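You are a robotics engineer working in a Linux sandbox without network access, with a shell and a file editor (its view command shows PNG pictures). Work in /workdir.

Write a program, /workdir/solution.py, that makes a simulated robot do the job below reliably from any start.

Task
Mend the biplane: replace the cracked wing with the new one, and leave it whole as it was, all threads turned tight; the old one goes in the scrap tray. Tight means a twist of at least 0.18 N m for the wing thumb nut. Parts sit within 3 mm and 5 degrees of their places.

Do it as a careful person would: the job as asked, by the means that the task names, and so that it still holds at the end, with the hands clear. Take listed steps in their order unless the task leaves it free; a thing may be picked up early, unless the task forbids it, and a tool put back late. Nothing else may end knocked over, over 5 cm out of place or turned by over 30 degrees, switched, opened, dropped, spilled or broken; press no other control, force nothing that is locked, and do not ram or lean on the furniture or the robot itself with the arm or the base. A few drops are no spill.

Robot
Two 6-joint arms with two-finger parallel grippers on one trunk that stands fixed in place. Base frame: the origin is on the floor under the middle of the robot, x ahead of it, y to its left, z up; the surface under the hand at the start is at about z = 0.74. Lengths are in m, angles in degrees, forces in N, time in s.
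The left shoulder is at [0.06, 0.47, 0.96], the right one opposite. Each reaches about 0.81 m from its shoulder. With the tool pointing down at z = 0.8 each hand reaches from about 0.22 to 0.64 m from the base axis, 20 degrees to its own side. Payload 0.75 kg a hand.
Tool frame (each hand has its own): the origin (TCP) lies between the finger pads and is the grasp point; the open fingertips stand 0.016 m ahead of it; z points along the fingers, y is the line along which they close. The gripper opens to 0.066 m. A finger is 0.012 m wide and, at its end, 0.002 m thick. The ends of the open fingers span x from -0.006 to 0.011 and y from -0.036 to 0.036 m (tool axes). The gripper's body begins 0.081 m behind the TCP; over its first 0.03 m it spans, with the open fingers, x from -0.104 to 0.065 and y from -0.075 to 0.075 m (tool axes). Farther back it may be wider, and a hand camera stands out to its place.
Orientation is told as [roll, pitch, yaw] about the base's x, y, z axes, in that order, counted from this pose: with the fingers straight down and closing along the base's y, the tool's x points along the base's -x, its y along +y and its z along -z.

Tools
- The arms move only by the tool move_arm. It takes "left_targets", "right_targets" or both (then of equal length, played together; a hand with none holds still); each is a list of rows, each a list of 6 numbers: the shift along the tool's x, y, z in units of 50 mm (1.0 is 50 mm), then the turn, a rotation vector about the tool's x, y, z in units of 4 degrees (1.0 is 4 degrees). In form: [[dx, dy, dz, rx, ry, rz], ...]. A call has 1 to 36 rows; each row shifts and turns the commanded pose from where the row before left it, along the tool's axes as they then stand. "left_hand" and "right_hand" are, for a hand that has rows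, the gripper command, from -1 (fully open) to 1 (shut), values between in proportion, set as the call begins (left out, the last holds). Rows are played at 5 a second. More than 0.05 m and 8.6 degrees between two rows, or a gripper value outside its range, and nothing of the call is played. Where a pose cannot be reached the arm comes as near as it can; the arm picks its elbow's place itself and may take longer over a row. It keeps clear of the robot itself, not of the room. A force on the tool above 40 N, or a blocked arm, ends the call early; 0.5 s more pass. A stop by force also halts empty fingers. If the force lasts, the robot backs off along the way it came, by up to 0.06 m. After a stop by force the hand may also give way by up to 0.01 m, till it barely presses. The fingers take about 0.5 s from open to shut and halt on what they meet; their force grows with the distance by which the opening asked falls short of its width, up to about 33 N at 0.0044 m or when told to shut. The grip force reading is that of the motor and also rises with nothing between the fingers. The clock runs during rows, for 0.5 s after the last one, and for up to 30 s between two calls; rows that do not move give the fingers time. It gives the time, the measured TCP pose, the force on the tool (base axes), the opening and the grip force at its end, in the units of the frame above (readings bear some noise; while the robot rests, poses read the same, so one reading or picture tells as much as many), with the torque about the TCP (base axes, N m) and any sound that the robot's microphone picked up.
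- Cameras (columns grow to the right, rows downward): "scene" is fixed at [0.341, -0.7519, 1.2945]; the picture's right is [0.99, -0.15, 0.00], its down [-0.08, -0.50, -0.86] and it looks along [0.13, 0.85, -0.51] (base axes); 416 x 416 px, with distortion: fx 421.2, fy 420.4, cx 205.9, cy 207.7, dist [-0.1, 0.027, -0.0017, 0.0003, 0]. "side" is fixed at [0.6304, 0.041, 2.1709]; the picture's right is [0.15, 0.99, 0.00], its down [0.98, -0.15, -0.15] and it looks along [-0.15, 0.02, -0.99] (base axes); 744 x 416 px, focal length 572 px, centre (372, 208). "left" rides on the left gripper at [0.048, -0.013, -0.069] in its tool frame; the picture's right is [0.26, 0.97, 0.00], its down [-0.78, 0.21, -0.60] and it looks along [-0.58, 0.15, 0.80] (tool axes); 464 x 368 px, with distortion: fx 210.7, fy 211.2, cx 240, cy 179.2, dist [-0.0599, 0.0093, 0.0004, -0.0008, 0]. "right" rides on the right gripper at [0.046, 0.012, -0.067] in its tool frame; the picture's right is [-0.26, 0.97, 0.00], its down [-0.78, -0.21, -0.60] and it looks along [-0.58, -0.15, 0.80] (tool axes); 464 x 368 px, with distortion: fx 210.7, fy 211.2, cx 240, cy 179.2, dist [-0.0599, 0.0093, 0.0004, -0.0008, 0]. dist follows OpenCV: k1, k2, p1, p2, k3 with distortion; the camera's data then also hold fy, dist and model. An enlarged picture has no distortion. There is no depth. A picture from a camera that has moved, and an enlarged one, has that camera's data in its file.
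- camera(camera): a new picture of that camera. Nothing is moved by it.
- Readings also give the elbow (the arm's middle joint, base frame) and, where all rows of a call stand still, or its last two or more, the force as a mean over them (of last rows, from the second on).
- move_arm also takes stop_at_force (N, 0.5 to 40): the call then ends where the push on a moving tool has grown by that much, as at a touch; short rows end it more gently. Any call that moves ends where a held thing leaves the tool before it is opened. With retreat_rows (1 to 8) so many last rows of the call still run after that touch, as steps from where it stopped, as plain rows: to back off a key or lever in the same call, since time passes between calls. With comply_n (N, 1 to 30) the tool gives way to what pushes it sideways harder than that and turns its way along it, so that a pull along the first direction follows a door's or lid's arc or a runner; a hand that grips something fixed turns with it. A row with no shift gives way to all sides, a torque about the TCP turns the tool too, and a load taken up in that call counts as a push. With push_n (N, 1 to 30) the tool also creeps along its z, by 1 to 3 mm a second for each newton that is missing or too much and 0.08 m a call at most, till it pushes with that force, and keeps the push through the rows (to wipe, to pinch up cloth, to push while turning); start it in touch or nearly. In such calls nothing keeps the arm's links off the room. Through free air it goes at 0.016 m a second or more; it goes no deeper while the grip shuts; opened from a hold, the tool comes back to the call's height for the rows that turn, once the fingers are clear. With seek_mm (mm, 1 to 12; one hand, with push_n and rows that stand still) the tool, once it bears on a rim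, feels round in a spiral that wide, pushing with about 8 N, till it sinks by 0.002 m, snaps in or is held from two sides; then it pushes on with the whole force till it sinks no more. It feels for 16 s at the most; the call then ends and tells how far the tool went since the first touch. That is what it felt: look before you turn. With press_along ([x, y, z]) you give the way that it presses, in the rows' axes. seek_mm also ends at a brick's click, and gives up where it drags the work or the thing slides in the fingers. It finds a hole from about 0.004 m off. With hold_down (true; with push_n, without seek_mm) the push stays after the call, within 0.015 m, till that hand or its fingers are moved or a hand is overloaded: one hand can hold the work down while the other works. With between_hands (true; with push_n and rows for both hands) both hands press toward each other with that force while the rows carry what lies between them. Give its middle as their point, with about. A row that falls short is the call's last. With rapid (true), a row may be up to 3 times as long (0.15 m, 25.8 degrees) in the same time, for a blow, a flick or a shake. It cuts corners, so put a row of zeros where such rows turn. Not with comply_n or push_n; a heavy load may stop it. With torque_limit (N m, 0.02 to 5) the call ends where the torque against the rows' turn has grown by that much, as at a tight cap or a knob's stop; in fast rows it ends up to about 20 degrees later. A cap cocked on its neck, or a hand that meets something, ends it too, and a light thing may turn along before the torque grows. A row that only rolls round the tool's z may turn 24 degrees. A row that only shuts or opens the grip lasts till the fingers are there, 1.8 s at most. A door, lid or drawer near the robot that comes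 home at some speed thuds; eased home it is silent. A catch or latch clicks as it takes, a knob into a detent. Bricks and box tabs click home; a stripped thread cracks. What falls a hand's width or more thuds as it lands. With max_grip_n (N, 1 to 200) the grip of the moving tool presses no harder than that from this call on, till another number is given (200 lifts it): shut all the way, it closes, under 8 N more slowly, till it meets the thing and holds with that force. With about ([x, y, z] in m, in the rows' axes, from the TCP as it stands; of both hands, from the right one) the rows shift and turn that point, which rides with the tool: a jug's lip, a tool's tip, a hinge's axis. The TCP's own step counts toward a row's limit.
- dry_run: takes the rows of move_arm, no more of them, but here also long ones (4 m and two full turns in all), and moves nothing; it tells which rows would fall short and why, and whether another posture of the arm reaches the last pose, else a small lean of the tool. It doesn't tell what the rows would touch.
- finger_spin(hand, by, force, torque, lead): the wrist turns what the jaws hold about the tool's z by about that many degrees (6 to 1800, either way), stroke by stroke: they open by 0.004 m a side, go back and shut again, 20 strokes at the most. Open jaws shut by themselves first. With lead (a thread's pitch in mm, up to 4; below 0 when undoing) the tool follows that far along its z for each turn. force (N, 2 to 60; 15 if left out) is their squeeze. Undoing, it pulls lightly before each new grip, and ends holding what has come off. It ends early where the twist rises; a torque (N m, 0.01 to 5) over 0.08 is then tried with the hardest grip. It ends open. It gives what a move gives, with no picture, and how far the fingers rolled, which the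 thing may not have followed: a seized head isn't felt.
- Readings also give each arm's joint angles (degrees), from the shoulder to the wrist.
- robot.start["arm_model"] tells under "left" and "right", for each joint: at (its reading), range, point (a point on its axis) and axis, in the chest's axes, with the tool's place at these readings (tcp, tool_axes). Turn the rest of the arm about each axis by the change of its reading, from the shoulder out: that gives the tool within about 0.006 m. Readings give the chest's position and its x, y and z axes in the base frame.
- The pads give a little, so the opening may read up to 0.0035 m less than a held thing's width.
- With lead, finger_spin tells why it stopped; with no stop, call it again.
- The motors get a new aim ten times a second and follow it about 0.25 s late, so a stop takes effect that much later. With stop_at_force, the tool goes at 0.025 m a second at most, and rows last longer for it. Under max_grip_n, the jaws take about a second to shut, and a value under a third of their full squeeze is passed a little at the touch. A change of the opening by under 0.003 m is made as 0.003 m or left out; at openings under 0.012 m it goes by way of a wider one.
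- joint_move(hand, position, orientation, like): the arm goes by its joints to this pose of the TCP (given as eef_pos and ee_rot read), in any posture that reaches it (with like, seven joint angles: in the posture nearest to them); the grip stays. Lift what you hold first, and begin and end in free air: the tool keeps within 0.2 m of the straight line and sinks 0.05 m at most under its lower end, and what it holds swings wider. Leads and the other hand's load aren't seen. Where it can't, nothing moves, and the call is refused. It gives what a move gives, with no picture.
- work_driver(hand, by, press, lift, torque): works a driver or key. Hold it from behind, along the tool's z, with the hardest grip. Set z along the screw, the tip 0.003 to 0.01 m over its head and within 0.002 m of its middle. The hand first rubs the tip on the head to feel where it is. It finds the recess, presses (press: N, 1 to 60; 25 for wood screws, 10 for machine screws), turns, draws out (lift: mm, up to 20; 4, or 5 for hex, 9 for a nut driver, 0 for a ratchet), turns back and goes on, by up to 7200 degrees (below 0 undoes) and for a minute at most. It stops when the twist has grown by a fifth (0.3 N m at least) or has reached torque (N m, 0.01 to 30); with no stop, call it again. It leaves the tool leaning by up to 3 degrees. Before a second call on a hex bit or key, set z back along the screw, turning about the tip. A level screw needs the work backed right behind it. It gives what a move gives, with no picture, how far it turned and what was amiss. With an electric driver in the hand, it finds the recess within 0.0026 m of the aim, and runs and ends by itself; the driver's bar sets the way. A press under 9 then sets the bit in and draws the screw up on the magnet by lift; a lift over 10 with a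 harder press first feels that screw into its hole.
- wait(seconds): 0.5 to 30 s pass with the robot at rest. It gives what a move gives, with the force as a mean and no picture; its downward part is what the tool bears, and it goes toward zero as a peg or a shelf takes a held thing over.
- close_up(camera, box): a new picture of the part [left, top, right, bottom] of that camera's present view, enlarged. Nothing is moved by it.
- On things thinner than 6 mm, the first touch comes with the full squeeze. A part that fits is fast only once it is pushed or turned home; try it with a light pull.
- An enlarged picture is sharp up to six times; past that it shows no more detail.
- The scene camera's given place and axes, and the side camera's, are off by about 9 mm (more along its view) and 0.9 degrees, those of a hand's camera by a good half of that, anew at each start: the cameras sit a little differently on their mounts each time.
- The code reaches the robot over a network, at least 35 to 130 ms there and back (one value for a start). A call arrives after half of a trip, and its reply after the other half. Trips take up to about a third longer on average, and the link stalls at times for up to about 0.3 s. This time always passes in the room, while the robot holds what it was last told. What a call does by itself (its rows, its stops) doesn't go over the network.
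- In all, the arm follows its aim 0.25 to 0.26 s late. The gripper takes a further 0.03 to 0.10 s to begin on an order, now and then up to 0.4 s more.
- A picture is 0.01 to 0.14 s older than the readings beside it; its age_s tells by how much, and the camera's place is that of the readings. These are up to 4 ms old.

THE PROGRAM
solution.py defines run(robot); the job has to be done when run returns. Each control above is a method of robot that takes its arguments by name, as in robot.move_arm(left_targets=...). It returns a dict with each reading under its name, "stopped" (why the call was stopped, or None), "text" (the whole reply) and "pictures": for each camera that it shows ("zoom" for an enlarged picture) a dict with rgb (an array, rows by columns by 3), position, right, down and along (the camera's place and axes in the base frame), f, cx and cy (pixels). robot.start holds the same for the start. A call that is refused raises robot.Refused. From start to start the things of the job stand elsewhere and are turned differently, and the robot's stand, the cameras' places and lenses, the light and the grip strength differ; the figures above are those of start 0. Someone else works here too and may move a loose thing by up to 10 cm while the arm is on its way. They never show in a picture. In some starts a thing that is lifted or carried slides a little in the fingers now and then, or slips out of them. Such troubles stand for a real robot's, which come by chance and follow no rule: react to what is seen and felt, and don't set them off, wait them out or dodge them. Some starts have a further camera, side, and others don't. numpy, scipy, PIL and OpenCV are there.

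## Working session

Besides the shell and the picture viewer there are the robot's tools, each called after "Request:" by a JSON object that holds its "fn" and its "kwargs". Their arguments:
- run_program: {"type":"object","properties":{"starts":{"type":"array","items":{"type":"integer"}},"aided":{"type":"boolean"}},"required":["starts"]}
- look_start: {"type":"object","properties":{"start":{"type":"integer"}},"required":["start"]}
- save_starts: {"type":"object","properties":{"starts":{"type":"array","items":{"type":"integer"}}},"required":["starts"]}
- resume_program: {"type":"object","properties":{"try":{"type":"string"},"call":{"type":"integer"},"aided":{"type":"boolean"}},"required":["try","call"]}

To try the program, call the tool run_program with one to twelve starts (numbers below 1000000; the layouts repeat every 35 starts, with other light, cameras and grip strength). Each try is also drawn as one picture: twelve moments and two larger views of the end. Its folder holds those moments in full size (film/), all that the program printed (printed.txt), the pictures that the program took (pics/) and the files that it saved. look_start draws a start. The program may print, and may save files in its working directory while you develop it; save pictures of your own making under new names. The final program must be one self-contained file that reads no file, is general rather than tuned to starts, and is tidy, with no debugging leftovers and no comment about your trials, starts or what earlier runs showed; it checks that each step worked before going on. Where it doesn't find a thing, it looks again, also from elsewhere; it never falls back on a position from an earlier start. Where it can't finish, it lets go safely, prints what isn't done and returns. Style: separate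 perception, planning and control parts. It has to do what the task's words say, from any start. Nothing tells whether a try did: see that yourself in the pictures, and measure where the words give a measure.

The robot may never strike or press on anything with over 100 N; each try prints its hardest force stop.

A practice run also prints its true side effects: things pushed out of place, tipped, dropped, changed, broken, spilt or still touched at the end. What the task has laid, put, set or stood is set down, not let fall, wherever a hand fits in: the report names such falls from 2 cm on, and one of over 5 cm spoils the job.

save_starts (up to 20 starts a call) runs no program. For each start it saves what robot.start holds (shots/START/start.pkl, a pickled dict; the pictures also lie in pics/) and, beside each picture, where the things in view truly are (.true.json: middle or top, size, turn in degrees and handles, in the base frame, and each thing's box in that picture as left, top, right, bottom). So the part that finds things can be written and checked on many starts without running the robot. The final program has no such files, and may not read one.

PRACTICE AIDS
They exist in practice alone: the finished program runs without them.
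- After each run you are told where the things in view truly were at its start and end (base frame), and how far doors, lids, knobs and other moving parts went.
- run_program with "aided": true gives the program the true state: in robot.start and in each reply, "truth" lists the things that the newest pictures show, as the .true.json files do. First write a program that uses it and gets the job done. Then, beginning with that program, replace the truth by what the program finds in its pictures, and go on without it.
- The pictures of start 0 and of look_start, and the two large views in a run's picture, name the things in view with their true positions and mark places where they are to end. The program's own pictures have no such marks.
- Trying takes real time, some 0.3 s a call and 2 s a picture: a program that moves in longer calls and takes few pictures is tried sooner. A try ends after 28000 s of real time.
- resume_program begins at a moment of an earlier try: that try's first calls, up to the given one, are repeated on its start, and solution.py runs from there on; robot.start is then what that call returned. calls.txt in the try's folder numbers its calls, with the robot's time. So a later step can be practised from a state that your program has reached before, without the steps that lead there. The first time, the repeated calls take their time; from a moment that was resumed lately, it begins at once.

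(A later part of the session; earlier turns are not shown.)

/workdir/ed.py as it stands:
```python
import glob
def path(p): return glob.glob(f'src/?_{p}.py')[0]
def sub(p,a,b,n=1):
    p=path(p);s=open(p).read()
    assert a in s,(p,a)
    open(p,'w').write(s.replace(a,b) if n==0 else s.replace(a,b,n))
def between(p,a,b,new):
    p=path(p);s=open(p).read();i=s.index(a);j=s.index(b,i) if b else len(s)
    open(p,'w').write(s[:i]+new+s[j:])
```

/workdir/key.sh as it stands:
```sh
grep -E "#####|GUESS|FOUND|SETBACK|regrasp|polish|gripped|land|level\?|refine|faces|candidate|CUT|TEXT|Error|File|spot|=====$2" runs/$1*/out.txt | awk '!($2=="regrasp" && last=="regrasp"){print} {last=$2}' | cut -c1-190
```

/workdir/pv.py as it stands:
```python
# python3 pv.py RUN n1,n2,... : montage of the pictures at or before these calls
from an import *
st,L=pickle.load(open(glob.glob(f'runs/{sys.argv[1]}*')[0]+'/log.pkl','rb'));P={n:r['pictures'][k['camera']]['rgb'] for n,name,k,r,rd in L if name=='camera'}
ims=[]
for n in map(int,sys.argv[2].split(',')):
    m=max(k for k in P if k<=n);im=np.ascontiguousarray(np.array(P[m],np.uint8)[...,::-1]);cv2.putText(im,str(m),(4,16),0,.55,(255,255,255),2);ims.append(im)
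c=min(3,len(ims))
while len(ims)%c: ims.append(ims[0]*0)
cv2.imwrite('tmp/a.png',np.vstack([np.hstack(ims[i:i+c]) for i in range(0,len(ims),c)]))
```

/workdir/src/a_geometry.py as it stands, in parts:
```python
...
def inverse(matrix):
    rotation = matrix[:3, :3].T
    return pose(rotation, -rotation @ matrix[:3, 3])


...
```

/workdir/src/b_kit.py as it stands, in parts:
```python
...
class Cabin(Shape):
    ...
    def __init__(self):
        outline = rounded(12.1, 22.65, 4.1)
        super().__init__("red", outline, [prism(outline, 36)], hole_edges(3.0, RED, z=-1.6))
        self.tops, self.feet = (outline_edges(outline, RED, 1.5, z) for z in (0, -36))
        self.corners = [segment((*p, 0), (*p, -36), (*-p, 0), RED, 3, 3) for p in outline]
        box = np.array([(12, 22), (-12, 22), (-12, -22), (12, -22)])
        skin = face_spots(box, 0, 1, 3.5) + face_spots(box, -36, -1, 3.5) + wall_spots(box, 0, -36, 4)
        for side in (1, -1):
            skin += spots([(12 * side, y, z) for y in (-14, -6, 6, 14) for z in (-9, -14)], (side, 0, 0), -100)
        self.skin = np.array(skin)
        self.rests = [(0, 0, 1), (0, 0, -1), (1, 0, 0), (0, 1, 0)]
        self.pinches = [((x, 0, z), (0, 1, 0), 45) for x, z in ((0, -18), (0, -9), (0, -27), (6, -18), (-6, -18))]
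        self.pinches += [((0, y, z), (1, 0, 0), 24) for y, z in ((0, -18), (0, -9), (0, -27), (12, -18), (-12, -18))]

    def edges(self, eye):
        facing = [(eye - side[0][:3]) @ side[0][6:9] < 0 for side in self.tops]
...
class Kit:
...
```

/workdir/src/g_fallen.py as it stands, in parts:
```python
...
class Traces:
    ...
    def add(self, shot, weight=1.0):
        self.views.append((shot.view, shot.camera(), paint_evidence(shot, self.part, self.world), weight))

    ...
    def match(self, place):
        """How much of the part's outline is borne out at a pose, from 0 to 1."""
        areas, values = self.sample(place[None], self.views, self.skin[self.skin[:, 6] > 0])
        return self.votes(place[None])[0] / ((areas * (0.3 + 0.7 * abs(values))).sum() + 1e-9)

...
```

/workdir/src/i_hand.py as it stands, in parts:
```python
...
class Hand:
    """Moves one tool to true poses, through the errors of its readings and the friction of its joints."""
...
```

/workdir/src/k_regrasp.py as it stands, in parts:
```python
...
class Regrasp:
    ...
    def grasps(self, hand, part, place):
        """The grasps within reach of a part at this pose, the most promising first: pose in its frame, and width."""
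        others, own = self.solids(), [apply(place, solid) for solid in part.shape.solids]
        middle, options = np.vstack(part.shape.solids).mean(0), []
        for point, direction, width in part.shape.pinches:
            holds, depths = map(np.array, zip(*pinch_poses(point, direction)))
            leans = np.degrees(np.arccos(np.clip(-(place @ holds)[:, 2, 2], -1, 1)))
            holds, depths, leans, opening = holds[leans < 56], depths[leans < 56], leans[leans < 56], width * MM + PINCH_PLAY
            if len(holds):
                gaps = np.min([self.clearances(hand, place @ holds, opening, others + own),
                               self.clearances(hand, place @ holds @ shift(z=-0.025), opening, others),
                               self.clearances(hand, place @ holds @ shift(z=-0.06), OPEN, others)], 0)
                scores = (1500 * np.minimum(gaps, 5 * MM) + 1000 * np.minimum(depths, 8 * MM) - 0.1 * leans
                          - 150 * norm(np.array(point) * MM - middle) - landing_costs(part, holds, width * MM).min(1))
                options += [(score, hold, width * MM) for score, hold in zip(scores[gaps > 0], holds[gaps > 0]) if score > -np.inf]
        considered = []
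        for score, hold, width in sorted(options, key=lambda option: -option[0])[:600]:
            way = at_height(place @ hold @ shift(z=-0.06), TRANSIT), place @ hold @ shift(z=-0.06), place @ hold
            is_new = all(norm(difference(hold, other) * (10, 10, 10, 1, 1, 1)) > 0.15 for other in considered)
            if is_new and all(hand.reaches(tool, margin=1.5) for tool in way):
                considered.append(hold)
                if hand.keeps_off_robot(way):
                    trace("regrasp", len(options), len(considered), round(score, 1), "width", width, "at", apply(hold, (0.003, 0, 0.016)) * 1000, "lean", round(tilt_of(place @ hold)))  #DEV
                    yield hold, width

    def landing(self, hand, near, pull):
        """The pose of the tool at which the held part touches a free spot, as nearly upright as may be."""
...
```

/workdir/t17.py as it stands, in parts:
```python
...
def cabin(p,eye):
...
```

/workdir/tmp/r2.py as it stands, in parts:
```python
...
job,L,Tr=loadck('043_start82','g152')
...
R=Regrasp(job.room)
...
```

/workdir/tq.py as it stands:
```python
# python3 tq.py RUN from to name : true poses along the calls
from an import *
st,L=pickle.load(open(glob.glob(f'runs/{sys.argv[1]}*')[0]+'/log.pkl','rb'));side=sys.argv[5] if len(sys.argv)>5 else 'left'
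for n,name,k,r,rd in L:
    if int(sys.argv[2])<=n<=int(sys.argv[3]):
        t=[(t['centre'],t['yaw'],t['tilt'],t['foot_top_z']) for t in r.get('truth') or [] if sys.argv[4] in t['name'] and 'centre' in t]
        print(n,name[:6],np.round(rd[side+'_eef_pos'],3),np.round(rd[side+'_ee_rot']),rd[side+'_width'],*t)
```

```bash
cd /workdir; cat > tmp/e1.py <<'E'
import sys; sys.path.insert(0,'.')
from ed import *
sub('kit','''        self.pinches += [((0, y, z), (1, 0, 0), 24) for y, z in ((0, -18), (0, -9), (0, -27), (12, -18), (-12, -18))]
''','''        self.pinches += [((0, y, z), (1, 0, 0), 24) for y, z in ((0, -18), (0, -9), (0, -27), (12, -18), (-12, -18))]
        self.pinches += [((0, y, -18), (0, 0, 1), 36) for y in (0, 13, -13)]
''')
sub('regrasp','key=lambda option: -option[0])[:600]:','key=lambda option: -option[0]):')
E
python3 tmp/e1.py; cat >> tmp/r2.py <<'E'
part.shape=Kit().cabin.shape
Hand.keeps_off_robot=lambda s,g:True
for hand in job.hands:
    t=time.time()
    for hold,w in islice(R.grasps(hand,part,p),2):
        hand.load,hand.load_pose,hand.load_width=part,inverse(hold),w
        R.landing(hand,p[:3,3],.02);hand.load=None;print('   t',round(time.time()-t,1))
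E
python3 tmp/r2.py | tail -14; for s in 80 81 83 84 85 86 87; do echo == $s; sh key.sh 043_start$s | grep -v '=====\|spot' | cut -c1-190; done
```

```text
landing 45 up [0.704 0.062 0.707] cost 71 lean 45
   t 2.5
regrasp 186 2 -64.0 width 0.036000000000000004 at [ -1.494 -12.869 -18.   ] lean 5
spot cabin [260.379 692.508 775.122] 60 0.061
landing 45 up [ 0.704 -0.062  0.707] cost 71 lean 45
   t 3.0
regrasp 186 1 -66.1 width 0.036000000000000004 at [ -1.359 -12.366 -18.   ] lean 25
spot cabin [ 374.315 -382.782  780.764] 90 0.06
landing 30 up [ 0.453 -0.211  0.866] cost 71 lean 60
   t 2.6
regrasp 186 2 -66.1 width 0.036000000000000004 at [ -1.359 -12.366 -18.   ] lean 25
spot cabin [ 293.672 -284.308  780.764] 15 0.05
landing 30 up [ 0.453 -0.211  0.866] cost 71 lean 60
   t 3.0
== 80
0 ##### PLAN {'step': 6, 'k': 1, 'u': 0.5798528631420863}
203 TEXT heard: thud
203 ##### DROP new wing [471.19 310.75 919.97]
203 SETBACK the new wing slipped out of the fingers [471.19 310.75 919.97]
209 refine new wing [1.04 0.34 1.   0.99] [12.31 -0.32 -2.91 -2.64]
209 GUESS new wing centre [469. 310. 755.] yaw 64 tilt 0 match 0.83 truth [[0.471, 0.31, 0.757], -118.0, 0]
209 level? new wing 3 [469.46 312.98 763.74] 761.9 1.3 on stud False
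209 FOUND new wing [469.46 312.98 760.  ] 62 0 truth [[0.471, 0.31, 0.757], -118.0, 0, [0.754, 0.76]]
396 CUT stopped in row 30 (left hand): the torque grew by the amount asked; the commanded pose is now the measured one
== 81
0 ##### PLAN {'step': 8, 'k': 0, 'u': 0.7080181749710962}
275 ##### DROP upper wing [542.57 358.55 807.5 ]
275 SETBACK the upper wing slipped out of the fingers [542.57 358.55 807.5 ]
284 refine upper wing [1.07 0.88 0.36 1.   0.8 ] [ 0.15 43.    9.18 -1.17 39.84]
284 GUESS upper wing centre [544. 354. 764.] yaw 67 tilt 0 match 0.93 truth [[0.546, 0.355, 0.764], 66.0, 0]
284 level? upper wing 3 [546.35 353.32 789.07] 789.1 0.7 on stud False
284 FOUND upper wing [546.35 353.32 788.  ] 66 0 truth [[0.546, 0.355, 0.764], 66.0, 0, [0.74, 0.788]]
402 CUT stopped in row 31 (left hand): the torque grew by the amount asked; the commanded pose is now the measured one
== 83
0 ##### PLAN {'step': 2, 'k': 2, 'u': 0.3155775683912745}
108 TEXT heard: thud
108 ##### DROP thumb nut [373.48 430.44 924.96]
108 SETBACK the thumb nut slipped out of the fingers [373.48 430.44 924.96]
117 faces [0.53 0.37]
117 refine thumb nut [1.06 0.9  0.85 1.   1.  ] [ 0.14  2.99 -0.3   1.35 -0.25]
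117 GUESS thumb nut centre [397. 337. 746.] yaw 171 tilt 0 match 0.88 truth [[0.402, 0.339, 0.746], 156.0, 0]
117 level? thumb nut 2 [397.03 338.73 754.94] 754.7 0.5 on stud False
118 regrasp 208 1 7.8 width 0.028 at [-0.35  1.32 -9.76] lean 20
122 polish [ 0.7  -0.23  0.    0.    0.   -0.6 ] 0.99 gap 29.1
125 polish [ 0.6  -1.35  0.    0.    0.    0.93] 1.03 gap 29.3
128 gripped 0.0266 [-0.85 -0.31  0.3   0.06  0.01  0.13]
131 landing 0 up [ 0. -0.  1.] cost 2 lean 20
134 landed [-3.85 -2.16 -1.22 -0.26  0.77  0.01] [-3.4, -1.9, 6.9]
147 faces [0.84 0.49]
147 refine thumb nut [1.08 0.73 0.73 0.88 0.98] [ 0.43  4.22 -3.1   2.6  -0.97]
147 GUESS thumb nut centre [302. 660. 746.] yaw 178 tilt 0 match 1.07 truth [[0.31, 0.664, 0.746], -120.0, 0]
147 level? thumb nut 3 [302.84 659.98 753.29] 753.3 0.8 on stud False
147 FOUND thumb nut [302.84 659.98 753.  ] -1 0 truth [[0.31, 0.664, 0.746], -120.0, 0, [0.74, 0.753]]
401 SETBACK the upper wing has turned in the fingers [0. 0. 0.]
541 CUT stopped in row 32 (left hand): the torque grew by the amount asked; the commanded pose is now the measured one
== 84
0 ##### PLAN {'step': 5, 'k': 7, 'u': 0.8684769012741013}
203 ##### DROP new wing [608.93 302.96 777.77]
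203 SETBACK the new wing slipped out of the fingers [608.93 302.96 777.77]
210 refine new wing [1.02 0.3  1.   1.  ] [11.73 -2.74  2.9   2.67]
210 GUESS new wing centre [612. 304. 755.] yaw -101 tilt 0 match 0.86 truth [[0.613, 0.298, 0.757], -101.0, 0]
210 level? new wing 3 [609.   301.51 760.54] 760.5 0.6 on stud False
210 FOUND new wing [609.   301.51 760.  ] 79 0 truth [[0.613, 0.298, 0.757], -101.0, 0, [0.754, 0.76]]
385 CUT stopped in row 34 (left hand): the torque grew by the amount asked; the commanded pose is now the measured one
== 85
0 ##### PLAN {'step': 7, 'k': 2, 'u': 0.4529266418372878}
105 CUT stopped in row 4 (left hand): the held thing left the tool; the commanded pose is now the measured one
105 SETBACK the thumb nut slipped out of the fingers [453.41 174.58 925.41]
117 faces [0.29 0.29]
117 refine thumb nut [1.08 1.08 0.82 0.94 0.97] [99.49 97.85 92.17 99.   97.24]
117 GUESS thumb nut centre [487. 199. 846.] yaw -137 tilt 0 match 0.72 truth [[0.485, 0.198, 0.852], 17.0, 179]
125 candidate [483.42 200.72 852.79] 0.82
134 faces [0.41 0.58]
134 refine thumb nut [0.89 1.06 0.83 1.   0.9 ] [ 99.24 107.24  97.3  105.91  99.1 ]
134 GUESS thumb nut centre [483. 198. 854.] yaw -177 tilt 180 match 0.9 truth [[0.485, 0.198, 0.852], 17.0, 179]
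135 regrasp 641 1 -83.8 width 0.028 at [ 0.85 -3.16 -3.71] lean 55
139 polish [ 0.95  1.06 -1.72  0.    0.   12.91] 0.81 gap -1.4
142 polish [-0.97 -0.24  0.82  0.   -0.   14.55] 0.89 gap -0.6
144 gripped 0.0268 [ 1.2  -0.23  1.05 -0.14 -0.18  0.14]
147 landing 77 up [-0.25  0.94  0.22] cost 83 lean 48
150 landed [-0.32 -0.95 -0.8   0.02  0.14 -0.21] [0.3, -0.7, 4.3]
163 faces [0.27 0.17]
163 refine thumb nut [0.62 0.53 1.04 0.9  1.  ] [3.03 9.93 2.79 0.86 1.26]
163 GUESS thumb nut centre [477. 673. 754.] yaw -178 tilt 90 match 1.01 truth [[0.483, 0.673, 0.754], 2.0, 90]
164 regrasp 228 1 3.2 width 0.028 at [-2.48 -0.67 -9.06] lean 50
168 polish [-0.53 -0.56  0.    0.    0.    8.7 ] 0.93 gap 42.7
171 polish [ 0.46 -1.32  3.03 -0.   -0.    7.32] 0.92 gap 42.7
177 gripped 0.0274 [-0.54 -0.36 -0.08  0.13 -0.07 -0.03]
180 landing 0 up [-0. -0.  1.] cost 3 lean 40
183 landed [-0.74  0.46 -2.08  0.35  0.19 -0.35] [-4.7, -1.8, 6.9]
196 faces [0.89 0.58]
196 refine thumb nut [1.08 0.76 0.67 0.92 1.  ] [ 1.29  6.03 -0.66  2.1   0.78]
196 GUESS thumb nut centre [456. 564. 746.] yaw 38 tilt 0 match 1.12 truth [[0.46, 0.565, 0.746], 163.0, 0]
196 level? thumb nut 3 [456.78 564.05 754.05] 754.2 0.4 on stud False
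196 FOUND thumb nut [456.78 564.05 753.  ] 164 0 truth [[0.46, 0.565, 0.746], 163.0, 0, [0.74, 0.753]]
245 TEXT heard: thud
289 SETBACK the biplane is not where it was last seen [453.46 176.47 798.  ]
292 FOUND biplane [500.36 207.34 798.  ] 148 0 truth [[0.486, 0.179, 0.799], 147.0, 0, [0.74, 0.857]]
328 ##### DROP cabin [502.38 234.53 929.06]
328 SETBACK the cabin slipped out of the fingers [502.38 234.53 929.06]
344 candidate [302.67 364.72 757.28] 0.5
353 refine cabin [0.52 0.44 1.04 0.34 1.   0.54] [-1.18 -3.14 -0.67 -0.47 -2.31 -2.9 ]
353 GUESS cabin centre [304. 368. 752.] yaw -111 tilt 90 match 1.01 truth [[0.305, 0.367, 0.752], -111.0, 90]
354 regrasp 536 1 6.4 width 0.045 at [  0.86   0.   -24.13] lean 50
358 polish [-0.66 -2.75  0.    0.    0.   -0.9 ] 1.06 gap 42.7
361 polish [ 0.07 -0.16  0.   -0.   -0.    0.58] 1.07 gap 42.7
363 gripped 0.0437 [ 0.05  0.71  0.23  0.05 -0.17 -0.27]
366 landing 0 up [-0. -0.  1.] cost 4 lean 40
369 landed [-0.2  -0.17  1.08  0.34  0.45 -0.01] [-0.8, -0.2, 5.6]
382 refine cabin [1.08 0.75 0.49 0.69 0.99 0.68] [ 2.    0.13 10.61 -2.99  1.54 -0.16]
382 GUESS cabin centre [313. 585. 758.] yaw 90 tilt 0 match 1.13 truth [[0.318, 0.584, 0.758], 89.0, 0]
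382 level? cabin 3 [315.21 583.34 774.5 ] 775.1 0.8 on stud False
382 FOUND cabin [315.21 583.34 776.  ] 90 0 truth [[0.318, 0.584, 0.758], 89.0, 0, [0.74, 0.776]]
542 CUT stopped in row 22 (left hand): the torque grew by the amount asked; the commanded pose is now the measured one
== 86
0 ##### PLAN {'step': 8, 'k': 2, 'u': 0.10079815906615186}
280 ##### DROP upper wing [327.54 250.79 929.88]
280 SETBACK the upper wing slipped out of the fingers [327.54 250.79 929.88]
286 refine upper wing [ 0.24  1.06  0.39  1.   -0.04] [ -2.97  -2.48  -2.67  -2.37 -26.15]
286 GUESS upper wing centre [335. 363. 764.] yaw -132 tilt 180 match 0.85 truth [[0.333, 0.36, 0.764], 47.0, 180]
287 regrasp 1085 1 -81.6 width 0.006 at [-62.    -2.87 -33.86] lean 50
291 polish [-0.25 -0.14  0.   -0.   -0.   -0.74] 0.91 gap 42.7
294 polish [-0.61  0.26  0.    0.    0.   -0.17] 0.87 gap 42.7
299 gripped 0.0053 [-0.57  0.82 -0.69 -0.1   0.15 -0.04]
302 landing 78 up [-0.   -0.98  0.21] cost 83 lean 52
305 landed [ 1.2   1.52  4.27  0.58 -0.24  0.06] [-0.8, -2.6, -0.6]
315 refine upper wing [-0.92 -0.59  0.86  0.93  0.84] [-1.71 15.65  2.82 -1.4  -1.44]
315 GUESS upper wing centre [380. 471. 760.] yaw -120 tilt 80 match 1.0 truth [[0.378, 0.471, 0.759], 61.0, 79]
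316 regrasp 1196 1 -24.7 width 0.006 at [-62.    -2.07 -43.  ] lean 20
320 polish [-0.16  0.15  0.11 -0.24 -0.52 -0.01] 0.97 gap 42.7
323 polish [ 0.28 -0.15 -0.19  0.15  0.44 -0.01] 0.77 gap 42.7
325 gripped 0.0053 [ 0.86  0.28 -0.08  0.17 -0.06 -0.11]
328 landing 12 up [-0.   -0.21  0.98] cost 25 lean 48
331 landed [-0.72  1.34  1.91  0.43  0.21 -0.01] [-2.3, 1.5, 2.8]
341 refine upper wing [1.05 0.85 0.4  1.   0.79] [-0.68 41.84 19.82 -1.26 39.93]
341 GUESS upper wing centre [367. 479. 764.] yaw 59 tilt 0 match 0.91 truth [[0.367, 0.475, 0.764], 60.0, 0]
341 level? upper wing 3 [368.66 477.79 790.5 ] 790.5 0.9 on stud False
341 FOUND upper wing [368.66 477.79 788.  ] 60 0 truth [[0.367, 0.475, 0.764], 60.0, 0, [0.74, 0.788]]
469 CUT stopped in row 14 (left hand): the torque grew by the amount asked; the commanded pose is now the measured one
== 87
0 ##### PLAN {'step': 8, 'k': 0, 'u': 0.9359500093454599}
303 ##### DROP upper wing [333.59 269.54 809.91]
303 SETBACK the upper wing slipped out of the fingers [333.59 269.54 809.91]
310 refine upper wing [1.04 0.86 0.4  1.   0.8 ] [-1.7  41.39 25.78 -1.54 40.86]
310 GUESS upper wing centre [331. 270. 764.] yaw 105 tilt 0 match 0.96 truth [[0.334, 0.269, 0.764], 105.0, 0]
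310 level? upper wing 3 [334.19 275.   792.19] 790.8 1.3 on stud False
310 FOUND upper wing [334.19 275.   788.  ] 105 0 truth [[0.334, 0.269, 0.764], 105.0, 0, [0.74, 0.788]]
518 CUT stopped in row 32 (left hand): the torque grew by the amount asked; the commanded pose is now the measured one
```

```bash
cd /workdir; awk '$1>=350 && $1<=440' runs/043_start83/out.txt | grep -v 'update\| move ' | cut -c1-200; echo; awk '$1>=236 && $1<=250' runs/043_start85/out.txt | cut -c1-200; cat runs/043_start85/printed.txt
```

```text
350 load cabin 94 0.79 [ 0.3   0.07  0.05 -0.13  0.78  0.02]
350 seat cabin 0.2 [0.4, -0.2, 0.4]
353 rise of cabin 93 0.39429374469091005
354 PROBE released cabin off [ 0.1 -1.1] z [0.804, 0.84] yaw 0.0 tilt 0 plane [0.407, 0.159, 0.799] 123.0 0
354 ===== 8 put on the upper wing t 524.2
363 servo 2 0 [ 0.44  0.19 -0.01] [ 0.23 -0.34  0.08]
366 load upper wing 176 0.87 [ 0.5  -0.04  0.19  0.15 -0.   -0.1 ]
370 load upper wing 171 0.86 [ 0.01  0.01 -0.05 -0.02  0.15 -0.04]
372 load upper wing 166 0.79 [ 0.04 -0.03 -0.03 -0.01  0.06 -0.  ]
374 load upper wing 176 0.91 [-0.05  0.    0.03 -0.04  0.01 -0.04]
375 servo 1 0 [-0.38  0.12  1.06] [-0.6  -0.52 -0.2 ]
376 load upper wing 175 0.9 [-0.01 -0.   -0.01 -0.03  0.03 -0.02]
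376 lined up 1 [-0.23  0.34  1.08] [-0.27 -0.09 -0.18]
377 PROBE hover upper wing off [-1.2 -1.4] z [0.819, 0.868] yaw 0.0 tilt 0 plane [0.407, 0.159, 0.799] 123.0 0
379 load upper wing 173 0.85 [-0.71 -0.03  3.34  0.03 -5.61 -0.03]
379 dip upper wing 1.6 off [-1.16 -0.19] pivot 5.4 [-5.3, 4.4, 3.4]
380 PROBE blocked upper wing off [ 0.1 -1.1] z [0.803, 0.876] yaw 0.0 tilt 6 plane [0.407, 0.159, 0.799] 123.0 0
382 load upper wing 165 0.76 [-0.61  0.    2.96 -0.11 -5.   -0.05]
394 servo FAILED 12 3 [-0.47 -0.08  0.03] [0.23 0.1  0.  ]
395 load upper wing 163 0.77 [ 0.03 -0.02 -0.13  0.04  0.39  0.05]
395 lined up 1 [-0.43  0.23  0.21] [ 1.02  0.84 -0.05]
396 PROBE hover upper wing off [-3.5 -1.1] z [0.82, 0.874] yaw 0.0 tilt 2 plane [0.407, 0.159, 0.799] 123.0 0
398 load upper wing 161 0.75 [-0.02  0.01  0.26 -0.03 -0.43 -0.05]
398 dip upper wing 1.4 off [-0.83 -0.1 ] pivot 10.5 [-0.3, -0.3, 3.6]
400 load upper wing 162 0.74 [-0.09 -0.01  0.49 -0.04 -0.82  0.  ]
400 dip upper wing 1.5 off [-1.24 -0.21] pivot 11.3 [-3.5, 1.8, 2.7]
401 PROBE blocked upper wing off [-2.1 -0.8] z [0.814, 0.864] yaw 0.0 tilt 0 plane [0.407, 0.159, 0.799] 123.0 0
401 SETBACK the upper wing has turned in the fingers [0. 0. 0.]
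405 load upper wing 164 0.72 [-0.01 -0.    0.03  0.    0.02  0.01]
421 servo 5 0 [ 0.28  0.48 -0.75] [ 0.3  -0.65  0.08]
424 load upper wing 179 0.9 [ 0.29 -0.08  0.18  0.87  0.03 -0.2 ]
428 load upper wing 173 0.89 [ 0.02 -0.01 -0.03  0.03  0.16  0.01]
430 load upper wing 167 0.81 [ 0.04 -0.01 -0.02  0.06  0.05 -0.02]
432 load upper wing 173 0.89 [-0.14  0.02 -0.04 -0.09  0.03 -0.04]
435 servo 3 0 [-0.07 -0.17 -0.43] [-0.55 -0.44 -0.13]
436 load upper wing 173 0.89 [ 0.02  0.01 -0.   -0.    0.06  0.04]
436 lined up 1 [-0.14 -0.1  -0.4 ] [-0.11  0.06 -0.17]
437 PROBE hover upper wing off [-0.4 -1.9] z [0.822, 0.87] yaw 0.0 tilt 0 plane [0.407, 0.159, 0.799] 123.0 0
439 load upper wing 180 0.92 [ 0.04 -0.01  0.03  0.02  0.02 -0.04]
439 dip upper wing 3.7 off [1.14 0.46] pivot 0.4 [-1.7, 0.7, 2.0]

236 update cracked wing 152 0.95 [ 0.2   0.4   1.67  0.42  0.15 -0.05] 2.4
236 update biplane 55 0.6 [-1.03  0.15 -2.    0.83  0.72 -0.1 ] 3.2
237 move left [479.46 183.2  828.  ] [-1.46  0.1   0.68  0.09  0.04 -0.1 ] [-0.2, 0.9, -1.6]
238 update cracked wing 184 0.95 [-0.79  0.16 -0.23 -0.18 -0.17  0.01] 2.9
238 update biplane 42 0.61 [-1.03 -0.11 -1.76  0.11  0.49 -0.22] 12.3
239 move left [479.98 183.23 803.  ] [-0.67  0.1  -1.46 -0.    0.06 -0.26] [1.9, -1.8, 0.4]
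241 servo 2 0 [-0.09 -0.19  0.35] [ 0.07  0.18 -0.26]
243 move left [479.64 183.64 930.  ] [ 2.04 -0.25  4.27 -0.15 -0.41  0.04] [5.5, -4.1, -2.5]
244 load cracked wing 214 0.92 [ 0.84  0.07 -4.91 -0.16 15.29  0.35]
245 TEXT heard: thud
245 move left [ 477.6   183.89 1020.  ] [ 0.79 -0.37 -1.31  0.01 -0.01 -0.05] [-5.1, 3.3, -3.2]
246 move left [ 359.93   -6.95 1029.15] [-0.17  1.    4.35 -0.25  0.07  0.23] [1.8, -2.4, -2.9]
247 load cracked wing 214 0.88 [ 0.14 -0.01 -0.49 -0.09  0.66 -0.13]
248 move right [ 359.37 -126.04 1079.89] [ 0.12 -2.27  6.26  0.77 -0.48 -0.1 ] [-0.2, 0.3, -2.2]
249 handover 181 0.97 [ 3.52 -8.77 -1.96  0.11 -0.65  0.17]
250 move right [ 368.52  -54.5  1084.08] [ 0.63 -0.6   2.46  0.57 -0.05 -0.25] [0.3, -0.6, -1.0]
Setback: the thumb nut slipped out of the fingers.
Setback: the biplane is not where it was last seen.
Setback: the cabin slipped out of the fingers.
```

```bash
cd /workdir; python3 tq.py 043_start85 230 292 'biplane fuselage'; python3 tq.py 043_start85 236 250 'cracked wing'; python3 pv.py 043_start85 236,238,244,247,289,292
```

```text
230 move_a [0.277 0.028 0.774] [  0.  -2. -16.] 0.0589 ([0.463, 0.142, 0.799], -167.0, 0, [0.74, 0.857])
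231 move_a [0.277 0.028 0.814] [  0.  -2. -16.] 0.0589 ([0.463, 0.142, 0.799], -167.0, 0, [0.74, 0.857])
232 move_a [0.277 0.028 0.814] [  0.  -2. -16.] 0.0659 ([0.463, 0.142, 0.799], -167.0, 0, [0.74, 0.857])
233 camera [0.277 0.028 0.814] [  0.  -2. -16.] 0.0659 ([0.463, 0.142, 0.799], -167.0, 0, [0.74, 0.857])
234 move_a [0.276 0.029 0.927] [  0.  -2. -15.] 0.0659 ([0.463, 0.142, 0.799], -167.0, 0, [0.74, 0.857])
235 move_a [0.483 0.178 0.922] [ 0. -2. 12.] 0.0659 ([0.463, 0.142, 0.799], -167.0, 0, [0.74, 0.857])
236 camera [0.483 0.178 0.922] [ 0. -2. 12.] 0.0659 ([0.463, 0.142, 0.799], -167.0, 0, [0.74, 0.857])
237 move_a [0.482 0.178 0.827] [-0. -2. 12.] 0.0659 ([0.463, 0.142, 0.799], -167.0, 0, [0.74, 0.857])
238 camera [0.482 0.178 0.827] [-0. -2. 12.] 0.0659 ([0.463, 0.142, 0.799], -167.0, 0, [0.74, 0.857])
239 move_a [0.482 0.178 0.804] [-0. -2. 12.] 0.0659 ([0.463, 0.142, 0.799], -167.0, 0, [0.74, 0.857])
240 move_a [0.483 0.178 0.804] [-0. -2. 12.] 0.0659 ([0.463, 0.142, 0.799], -167.0, 0, [0.74, 0.857])
241 move_a [0.482 0.178 0.802] [-0. -2. 12.] 0.0659 ([0.463, 0.142, 0.799], -167.0, 0, [0.74, 0.857])
242 move_a [0.481 0.179 0.804] [-0. -2. 12.] 0.043 ([0.463, 0.142, 0.799], -167.0, 0, [0.74, 0.857])
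243 move_a [0.48  0.179 0.926] [ 0. -2. 12.] 0.0434 ([0.461, 0.151, 0.872], -174.0, 14, [0.788, 0.956])
244 camera [0.48  0.179 0.926] [ 0. -2. 12.] 0.0434 ([0.461, 0.151, 0.872], -174.0, 14, [0.788, 0.956])
245 move_a [0.479 0.179 1.021] [ 0. -2. 12.] 0.0434 ([0.485, 0.179, 0.799], 147.0, 0, [0.74, 0.858])
246 move_a [ 0.356 -0.011  1.018] [-175.   77.  -86.] 0.0432 ([0.486, 0.179, 0.799], 147.0, 0, [0.74, 0.857])
247 camera [ 0.356 -0.011  1.018] [-175.   77.  -86.] 0.0432 ([0.486, 0.179, 0.799], 147.0, 0, [0.74, 0.857])
248 move_a [ 0.356 -0.011  1.018] [-176.   77.  -86.] 0.0432 ([0.486, 0.179, 0.799], 147.0, 0, [0.74, 0.857])
249 camera [ 0.356 -0.011  1.018] [-176.   77.  -86.] 0.0432 ([0.486, 0.179, 0.799], 147.0, 0, [0.74, 0.857])
250 move_a [ 0.356 -0.011  1.018] [-176.   77.  -86.] 0.0432 ([0.486, 0.179, 0.799], 147.0, 0, [0.74, 0.857])
251 camera [ 0.356 -0.011  1.018] [-176.   77.  -86.] 0.0432 ([0.486, 0.179, 0.799], 147.0, 0, [0.74, 0.857])
252 move_a [ 0.356 -0.01   1.018] [-176.   77.  -86.] 0.0432 ([0.486, 0.179, 0.799], 147.0, 0, [0.74, 0.857])
253 move_a [ 0.356 -0.01   1.018] [-176.   77.  -86.] 0.0432 ([0.486, 0.179, 0.799], 147.0, 0, [0.74, 0.857])
254 move_a [ 0.356 -0.01   1.018] [-176.   77.  -86.] 0.0432 ([0.486, 0.179, 0.799], 147.0, 0, [0.74, 0.857])
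255 move_a [ 0.356 -0.01   1.018] [-176.   77.  -87.] 0.0661 ([0.486, 0.179, 0.799], 147.0, 0, [0.74, 0.857])
256 move_a [0.358 0.058 0.996] [-178.   77.  -88.] 0.0661 ([0.486, 0.179, 0.799], 147.0, 0, [0.74, 0.857])
257 move_a [0.358 0.057 1.062] [-179.   78.  -89.] 0.0661 ([0.486, 0.179, 0.799], 147.0, 0, [0.74, 0.857])
258 move_a [0.304 0.473 1.073] [ 0. -2. -1.] 0.0661 ([0.486, 0.179, 0.799], 147.0, 0, [0.74, 0.857])
259 move_a [0.304 0.473 1.073] [ 0. -2. -1.] 0.0661 ([0.486, 0.179, 0.799], 147.0, 0, [0.74, 0.857])
260 camera [0.304 0.473 1.073] [ 0. -2. -1.] 0.0661 ([0.486, 0.179, 0.799], 147.0, 0, [0.74, 0.857])
261 move_a [0.304 0.473 1.073] [ 0. -2. -1.] 0.0661 ([0.486, 0.179, 0.799], 147.0, 0, [0.74, 0.857])
262 move_a [0.304 0.473 1.073] [ 0. -2. -1.] 0.0661 ([0.486, 0.179, 0.799], 147.0, 0, [0.74, 0.857])
263 camera [0.304 0.473 1.073] [ 0. -2. -1.] 0.0661 ([0.486, 0.179, 0.799], 147.0, 0, [0.74, 0.857])
264 move_a [0.304 0.473 1.072] [ 0. -2. -1.] 0.0661 ([0.486, 0.179, 0.799], 147.0, 0, [0.74, 0.857])
265 camera [0.304 0.473 1.072] [ 0. -2. -1.] 0.0661 ([0.486, 0.179, 0.799], 147.0, 0, [0.74, 0.857])
266 move_a [0.304 0.473 1.072] [ 0. -2. -1.] 0.0661 ([0.486, 0.179, 0.799], 147.0, 0, [0.74, 0.857])
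267 move_a [0.304 0.473 1.072] [ 0. -2. -1.] 0.0661 ([0.486, 0.179, 0.799], 147.0, 0, [0.74, 0.857])
268 move_a [0.304 0.473 1.072] [ 0. -2. -1.] 0.0661 ([0.486, 0.179, 0.799], 147.0, 0, [0.74, 0.857])
269 move_a [0.304 0.473 1.072] [ 0. -2. -1.] 0.0661 ([0.486, 0.179, 0.799], 147.0, 0, [0.74, 0.857])
270 move_a [0.304 0.473 1.072] [ 0. -2. -1.] 0.0661 ([0.486, 0.179, 0.799], 147.0, 0, [0.74, 0.857])
271 move_a [0.304 0.473 1.072] [ 0. -2. -1.] 0.0661 ([0.486, 0.179, 0.799], 147.0, 0, [0.74, 0.857])
272 camera [0.304 0.473 1.072] [ 0. -2. -1.] 0.0661 ([0.486, 0.179, 0.799], 147.0, 0, [0.74, 0.857])
273 move_a [0.304 0.473 1.072] [ 0. -2. -1.] 0.0661 ([0.486, 0.179, 0.799], 147.0, 0, [0.74, 0.857])
274 camera [0.304 0.473 1.072] [ 0. -2. -1.] 0.0661 ([0.486, 0.179, 0.799], 147.0, 0, [0.74, 0.857])
275 move_a [0.304 0.473 1.072] [ 0. -2. -1.] 0.0661 ([0.486, 0.179, 0.799], 147.0, 0, [0.74, 0.857])
276 move_a [0.304 0.473 1.072] [ 0. -2. -1.] 0.0661 ([0.486, 0.179, 0.799], 147.0, 0, [0.74, 0.857])
277 move_a [0.392 0.374 0.929] [  1.  -0. -93.] 0.0661 ([0.486, 0.179, 0.799], 147.0, 0, [0.74, 0.857])
278 move_a [0.392 0.372 0.892] [  2.  -0. -93.] 0.0661 ([0.486, 0.179, 0.799], 147.0, 0, [0.74, 0.857])
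279 camera [0.392 0.372 0.892] [  2.  -0. -93.] 0.0661 ([0.486, 0.179, 0.799], 147.0, 0, [0.74, 0.857])
280 move_a [0.389 0.374 0.796] [  1.   0. -94.] 0.0661 ([0.486, 0.179, 0.799], 147.0, 0, [0.74, 0.857])
281 camera [0.389 0.374 0.796] [  1.   0. -94.] 0.0661 ([0.486, 0.179, 0.799], 147.0, 0, [0.74, 0.857])
282 move_a [0.389 0.372 0.771] [  1.   0. -94.] 0.0661 ([0.486, 0.179, 0.799], 147.0, 0, [0.74, 0.857])
283 move_a [0.389 0.372 0.771] [  1.   0. -94.] 0.0448 ([0.486, 0.179, 0.799], 147.0, 0, [0.74, 0.857])
284 move_a [0.39  0.371 0.79 ] [  1.   0. -94.] 0.0448 ([0.486, 0.179, 0.799], 147.0, 0, [0.74, 0.857])
285 camera [0.39  0.371 0.79 ] [  1.   0. -94.] 0.0448 ([0.486, 0.179, 0.799], 147.0, 0, [0.74, 0.857])
286 move_a [0.39  0.372 0.931] [  2.   0. -94.] 0.0448 ([0.486, 0.179, 0.799], 147.0, 0, [0.74, 0.857])
287 move_a [0.468 0.238 0.929] [ 0. -2. 12.] 0.0448 ([0.486, 0.179, 0.799], 147.0, 0, [0.74, 0.857])
288 move_a [0.47  0.236 0.887] [-0. -2. 12.] 0.0448 ([0.486, 0.179, 0.799], 147.0, 0, [0.74, 0.857])
289 camera [0.47  0.236 0.887] [-0. -2. 12.] 0.0448 ([0.486, 0.179, 0.799], 147.0, 0, [0.74, 0.857])
290 move_a [0.468 0.236 1.07 ] [-0. -2. 12.] 0.0448 ([0.486, 0.179, 0.799], 147.0, 0, [0.74, 0.857])
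291 move_a [0.555 0.341 1.071] [  2.  -1. -38.] 0.0448 ([0.486, 0.179, 0.799], 147.0, 0, [0.74, 0.857])
292 camera [0.555 0.341 1.071] [  2.  -1. -38.] 0.0448 ([0.486, 0.179, 0.799], 147.0, 0, [0.74, 0.857])
236 camera [0.483 0.178 0.922] [ 0. -2. 12.] 0.0659 ([0.455, 0.174, 0.801], -167.0, 0, [0.798, 0.804])
237 move_a [0.482 0.178 0.827] [-0. -2. 12.] 0.0659 ([0.455, 0.174, 0.801], -167.0, 0, [0.798, 0.804])
238 camera [0.482 0.178 0.827] [-0. -2. 12.] 0.0659 ([0.455, 0.174, 0.801], -167.0, 0, [0.798, 0.804])
239 move_a [0.482 0.178 0.804] [-0. -2. 12.] 0.0659 ([0.455, 0.174, 0.801], -167.0, 0, [0.798, 0.804])
240 move_a [0.483 0.178 0.804] [-0. -2. 12.] 0.0659 ([0.455, 0.174, 0.801], -167.0, 0, [0.798, 0.804])
241 move_a [0.482 0.178 0.802] [-0. -2. 12.] 0.0659 ([0.455, 0.174, 0.801], -167.0, 0, [0.798, 0.804])
242 move_a [0.481 0.179 0.804] [-0. -2. 12.] 0.043 ([0.455, 0.175, 0.802], -167.0, 0, [0.798, 0.806])
243 move_a [0.48  0.179 0.926] [ 0. -2. 12.] 0.0434 ([0.454, 0.175, 0.918], -167.0, 15, [0.889, 0.947])
244 camera [0.48  0.179 0.926] [ 0. -2. 12.] 0.0434 ([0.454, 0.175, 0.918], -167.0, 15, [0.889, 0.947])
245 move_a [0.479 0.179 1.021] [ 0. -2. 12.] 0.0434 ([0.453, 0.176, 1.014], -167.0, 15, [0.984, 1.043])
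246 move_a [ 0.356 -0.011  1.018] [-175.   77.  -86.] 0.0432 ([0.364, -0.008, 1.054], -99.0, 89, [0.954, 1.154])
247 camera [ 0.356 -0.011  1.018] [-175.   77.  -86.] 0.0432 ([0.364, -0.008, 1.054], -93.0, 89, [0.954, 1.154])
248 move_a [ 0.356 -0.011  1.018] [-176.   77.  -86.] 0.0432 ([0.364, -0.008, 1.054], -90.0, 89, [0.954, 1.154])
249 camera [ 0.356 -0.011  1.018] [-176.   77.  -86.] 0.0432 ([0.364, -0.008, 1.054], -90.0, 89, [0.954, 1.154])
250 move_a [ 0.356 -0.011  1.018] [-176.   77.  -86.] 0.0432 ([0.364, -0.008, 1.054], -89.0, 89, [0.954, 1.154])
```

View /workdir/tmp/a.png

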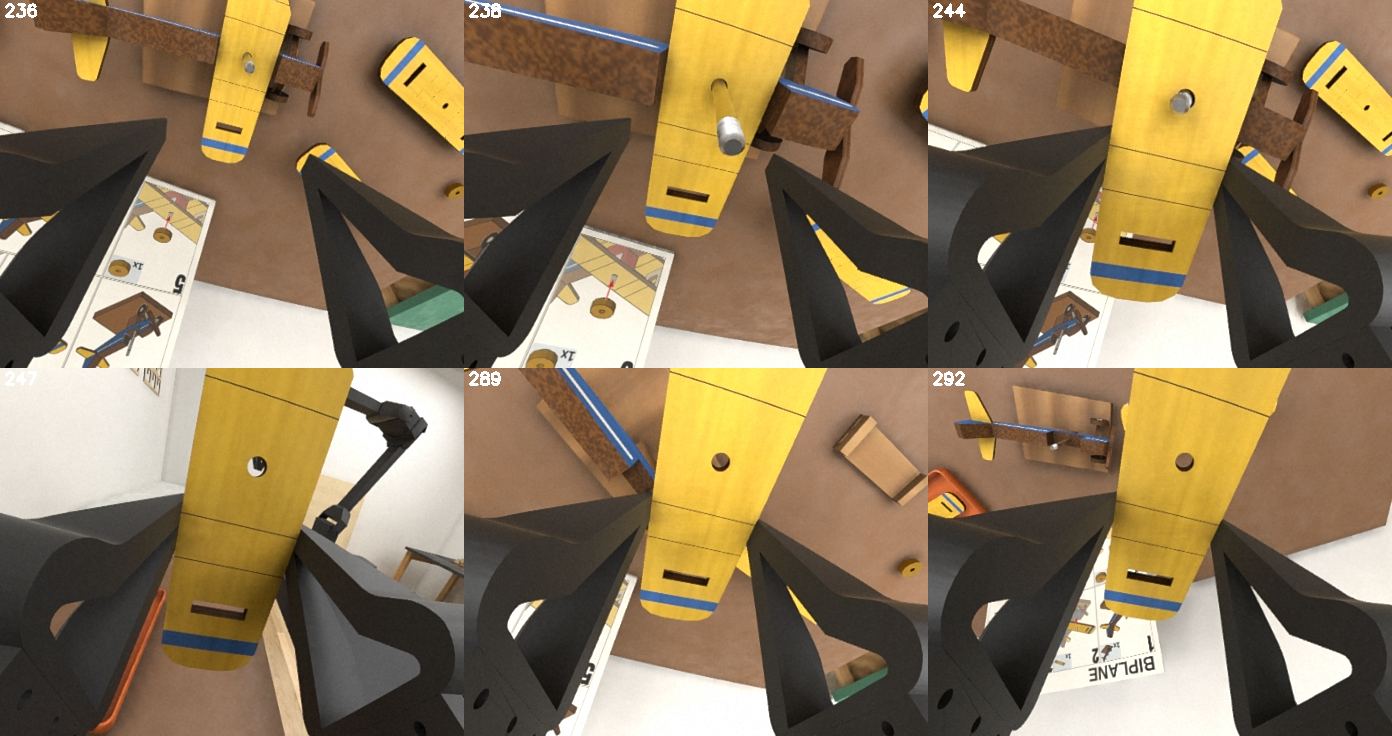

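```bash
cd /workdir; cat > tmp/j1.py <<'E'
import glob,re,os
for f in sorted(glob.glob('runs/0[2-4]*/out.txt')):
    L=open(f).read().split('\n');step=None;seen=set();out=[]
    for l in L:
        m=re.match(r'\d+ ===== (\d+)',l)
        if m: step=int(m[1])
        m=re.match(r'(\d+) load (upper wing|cabin|cracked wing) \d+ [\d.]+ \[(.*)\]',l)
        if m and step in(3,4,5) and m[2] not in seen:
            seen.add(m[2]);v=[float(x) for x in m[3].split()];out.append(f'{m[2][:3]} dz{v[2]:5.1f} p{v[4]:5.1f}')
        if 'thud' in l: out.append('THUD@'+l.split()[0]+f'(s{step})')
    if out: print(f.split('/')[1],' | '.join(out))
E
python3 tmp/j1.py
```

```text
020_start4 cra dz  0.3 p -0.5
023_start47 upp dz -0.0 p -0.0 | cab dz -0.2 p -0.1 | cra dz  0.3 p  0.3
023_start48 upp dz  0.5 p -0.3 | cab dz -0.2 p -0.2 | cra dz -0.2 p -0.1
023_start49 upp dz -0.0 p  0.1 | cab dz  0.1 p -0.2 | cra dz  0.6 p -0.2
023_start50 upp dz -0.1 p -0.3 | cab dz  0.7 p -0.1 | cra dz -0.0 p -0.2
023_start51 upp dz -0.1 p  0.3 | cab dz -0.7 p -0.2 | cra dz  0.4 p -0.3
023_start52 upp dz -0.0 p -0.1 | cab dz -2.0 p  0.4 | cra dz  0.0 p -1.5
023_start53 upp dz  1.0 p  0.4 | cab dz  0.2 p -0.1 | cra dz  0.2 p -0.2
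023_start54 upp dz  0.4 p  0.1 | cab dz  0.2 p -0.3 | cra dz  0.5 p -0.0
026_start47 upp dz -0.1 p -0.1 | cab dz -0.1 p -0.1 | cra dz  0.8 p  0.3
026_start48 upp dz -0.1 p  0.1 | cab dz  0.1 p -0.1 | cra dz  0.2 p  0.0
026_start49 upp dz  0.2 p -0.2 | cab dz -2.4 p -0.2 | cra dz  0.9 p -0.4
026_start50 upp dz -0.0 p -0.1 | cab dz  0.4 p  0.0 | cra dz  0.1 p -0.2
026_start52 upp dz  0.8 p -0.2 | cab dz  0.1 p  0.5 | cra dz  0.5 p  0.1
026_start53 upp dz  0.5 p -0.6 | cab dz  1.4 p -0.4 | cra dz  0.8 p -0.3
027_start48 upp dz  0.1 p  0.1 | cab dz  0.0 p -0.3 | cra dz -0.5 p -0.1 | THUD@490(s9)
027_start50 upp dz -0.1 p -0.0 | cab dz -0.1 p -0.3 | cra dz -0.2 p -0.3
027_start52 upp dz -0.3 p  0.1 | cab dz -8.4 p  0.5 | cra dz  0.2 p -0.2
027_start65 upp dz  0.4 p -0.0 | cab dz  0.0 p -0.4 | cra dz  1.5 p  0.2
027_start75 upp dz -0.1 p -0.1 | cab dz  0.2 p -0.1 | cra dz  2.2 p  0.5
032_start55 upp dz  0.2 p -0.0 | cab dz  0.4 p  0.1 | cra dz  1.1 p -0.2
032_start56 upp dz  0.2 p  0.1 | cab dz  0.2 p -0.1 | cra dz  0.2 p -0.3
032_start57 upp dz  0.1 p -0.0 | cab dz  0.1 p -0.1 | cra dz  0.1 p -0.1
032_start58 upp dz  0.5 p -0.1 | cab dz -0.5 p -0.6 | cra dz  0.3 p  0.0
032_start59 upp dz  0.1 p -0.0 | cab dz  1.0 p -0.1 | cra dz  0.1 p  0.1
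032_start60 upp dz -0.0 p -0.2 | cab dz -0.2 p  0.6 | cra dz  0.4 p -0.2
034_start56 upp dz -0.0 p -0.1 | cab dz -0.0 p -0.0 | cra dz  0.4 p -0.2
034_start59 upp dz -0.2 p  0.1 | cab dz  0.2 p  0.1 | cra dz  0.3 p -0.1
034_start61 upp dz -0.3 p -0.1 | cab dz  0.1 p -0.0 | cra dz -0.2 p -0.0
034_start63 upp dz  0.3 p -0.0 | cab dz  0.7 p -0.4 | cra dz  1.1 p  0.1
034_start64 upp dz -0.2 p -0.2 | cab dz  0.5 p -0.4 | cra dz -0.2 p -0.4
034_start66 upp dz -0.1 p  0.1 | cab dz -0.2 p  0.5 | cra dz  0.1 p  0.1
034_start67 upp dz  0.1 p -0.2 | cab dz  0.1 p -0.1 | cra dz  0.1 p -0.0
035_start68 upp dz -0.2 p -0.1 | cab dz  0.1 p -0.2 | cra dz  0.6 p -0.0
035_start69 upp dz -0.5 p  0.1 | cab dz -1.1 p -0.8 | cra dz -0.5 p -0.1 | THUD@208(s5) | THUD@208(s5)
035_start70 upp dz  0.1 p -0.1 | cab dz  0.4 p -0.1 | cra dz  0.8 p  0.2
035_start71 upp dz  0.9 p -0.3 | cab dz  0.2 p  0.4 | cra dz  0.8 p -0.2
035_start72 upp dz  0.8 p -0.1 | cab dz  0.2 p  0.4 | cra dz -0.1 p -0.1
035_start73 upp dz -0.2 p -0.1 | cab dz  0.0 p -0.0 | cra dz -0.6 p -0.2
035_start74 upp dz -6.6 p 16.9 | cab dz  0.3 p  0.3 | cra dz  0.1 p -0.1
035_start76 upp dz -0.0 p  0.1 | cab dz -0.0 p  0.1 | cra dz  0.0 p  0.0
035_start77 upp dz  0.3 p -0.1 | cab dz  0.0 p -0.2 | cra dz  0.5 p -0.1
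035_start78 upp dz -0.1 p  0.0 | cab dz  0.2 p  0.1 | cra dz  0.2 p -0.2
038_start78 THUD@235(sNone)
040_start78 THUD@209(sNone) | THUD@345(sNone)
041_start78 THUD@207(sNone)
042_start78 THUD@206(sNone) | THUD@309(sNone) | THUD@330(sNone)
043_start80 upp dz -0.1 p  0.1 | cab dz -0.3 p  0.2 | cra dz  0.2 p -0.0 | THUD@203(s6)
043_start81 upp dz  0.3 p  0.1 | cab dz -0.1 p -0.0 | cra dz  0.3 p  0.2
043_start82 upp dz  0.0 p -0.1 | cab dz -0.4 p  0.2
043_start83 THUD@108(s2) | upp dz -0.2 p  0.2 | cab dz -0.3 p -0.1 | cra dz  0.1 p  0.0
043_start84 upp dz  0.4 p  0.1 | cab dz  0.2 p -0.4 | cra dz  0.1 p -0.1
043_start85 upp dz -0.4 p  0.1 | cab dz  0.2 p -0.1 | cra dz -4.9 p 15.3 | THUD@245(s5)
043_start86 upp dz  0.1 p -0.2 | cab dz -0.3 p -0.2 | cra dz  0.5 p  0.1
043_start87 upp dz  0.4 p -0.2 | cab dz  0.3 p  0.3 | cra dz  0.1 p -0.1
```

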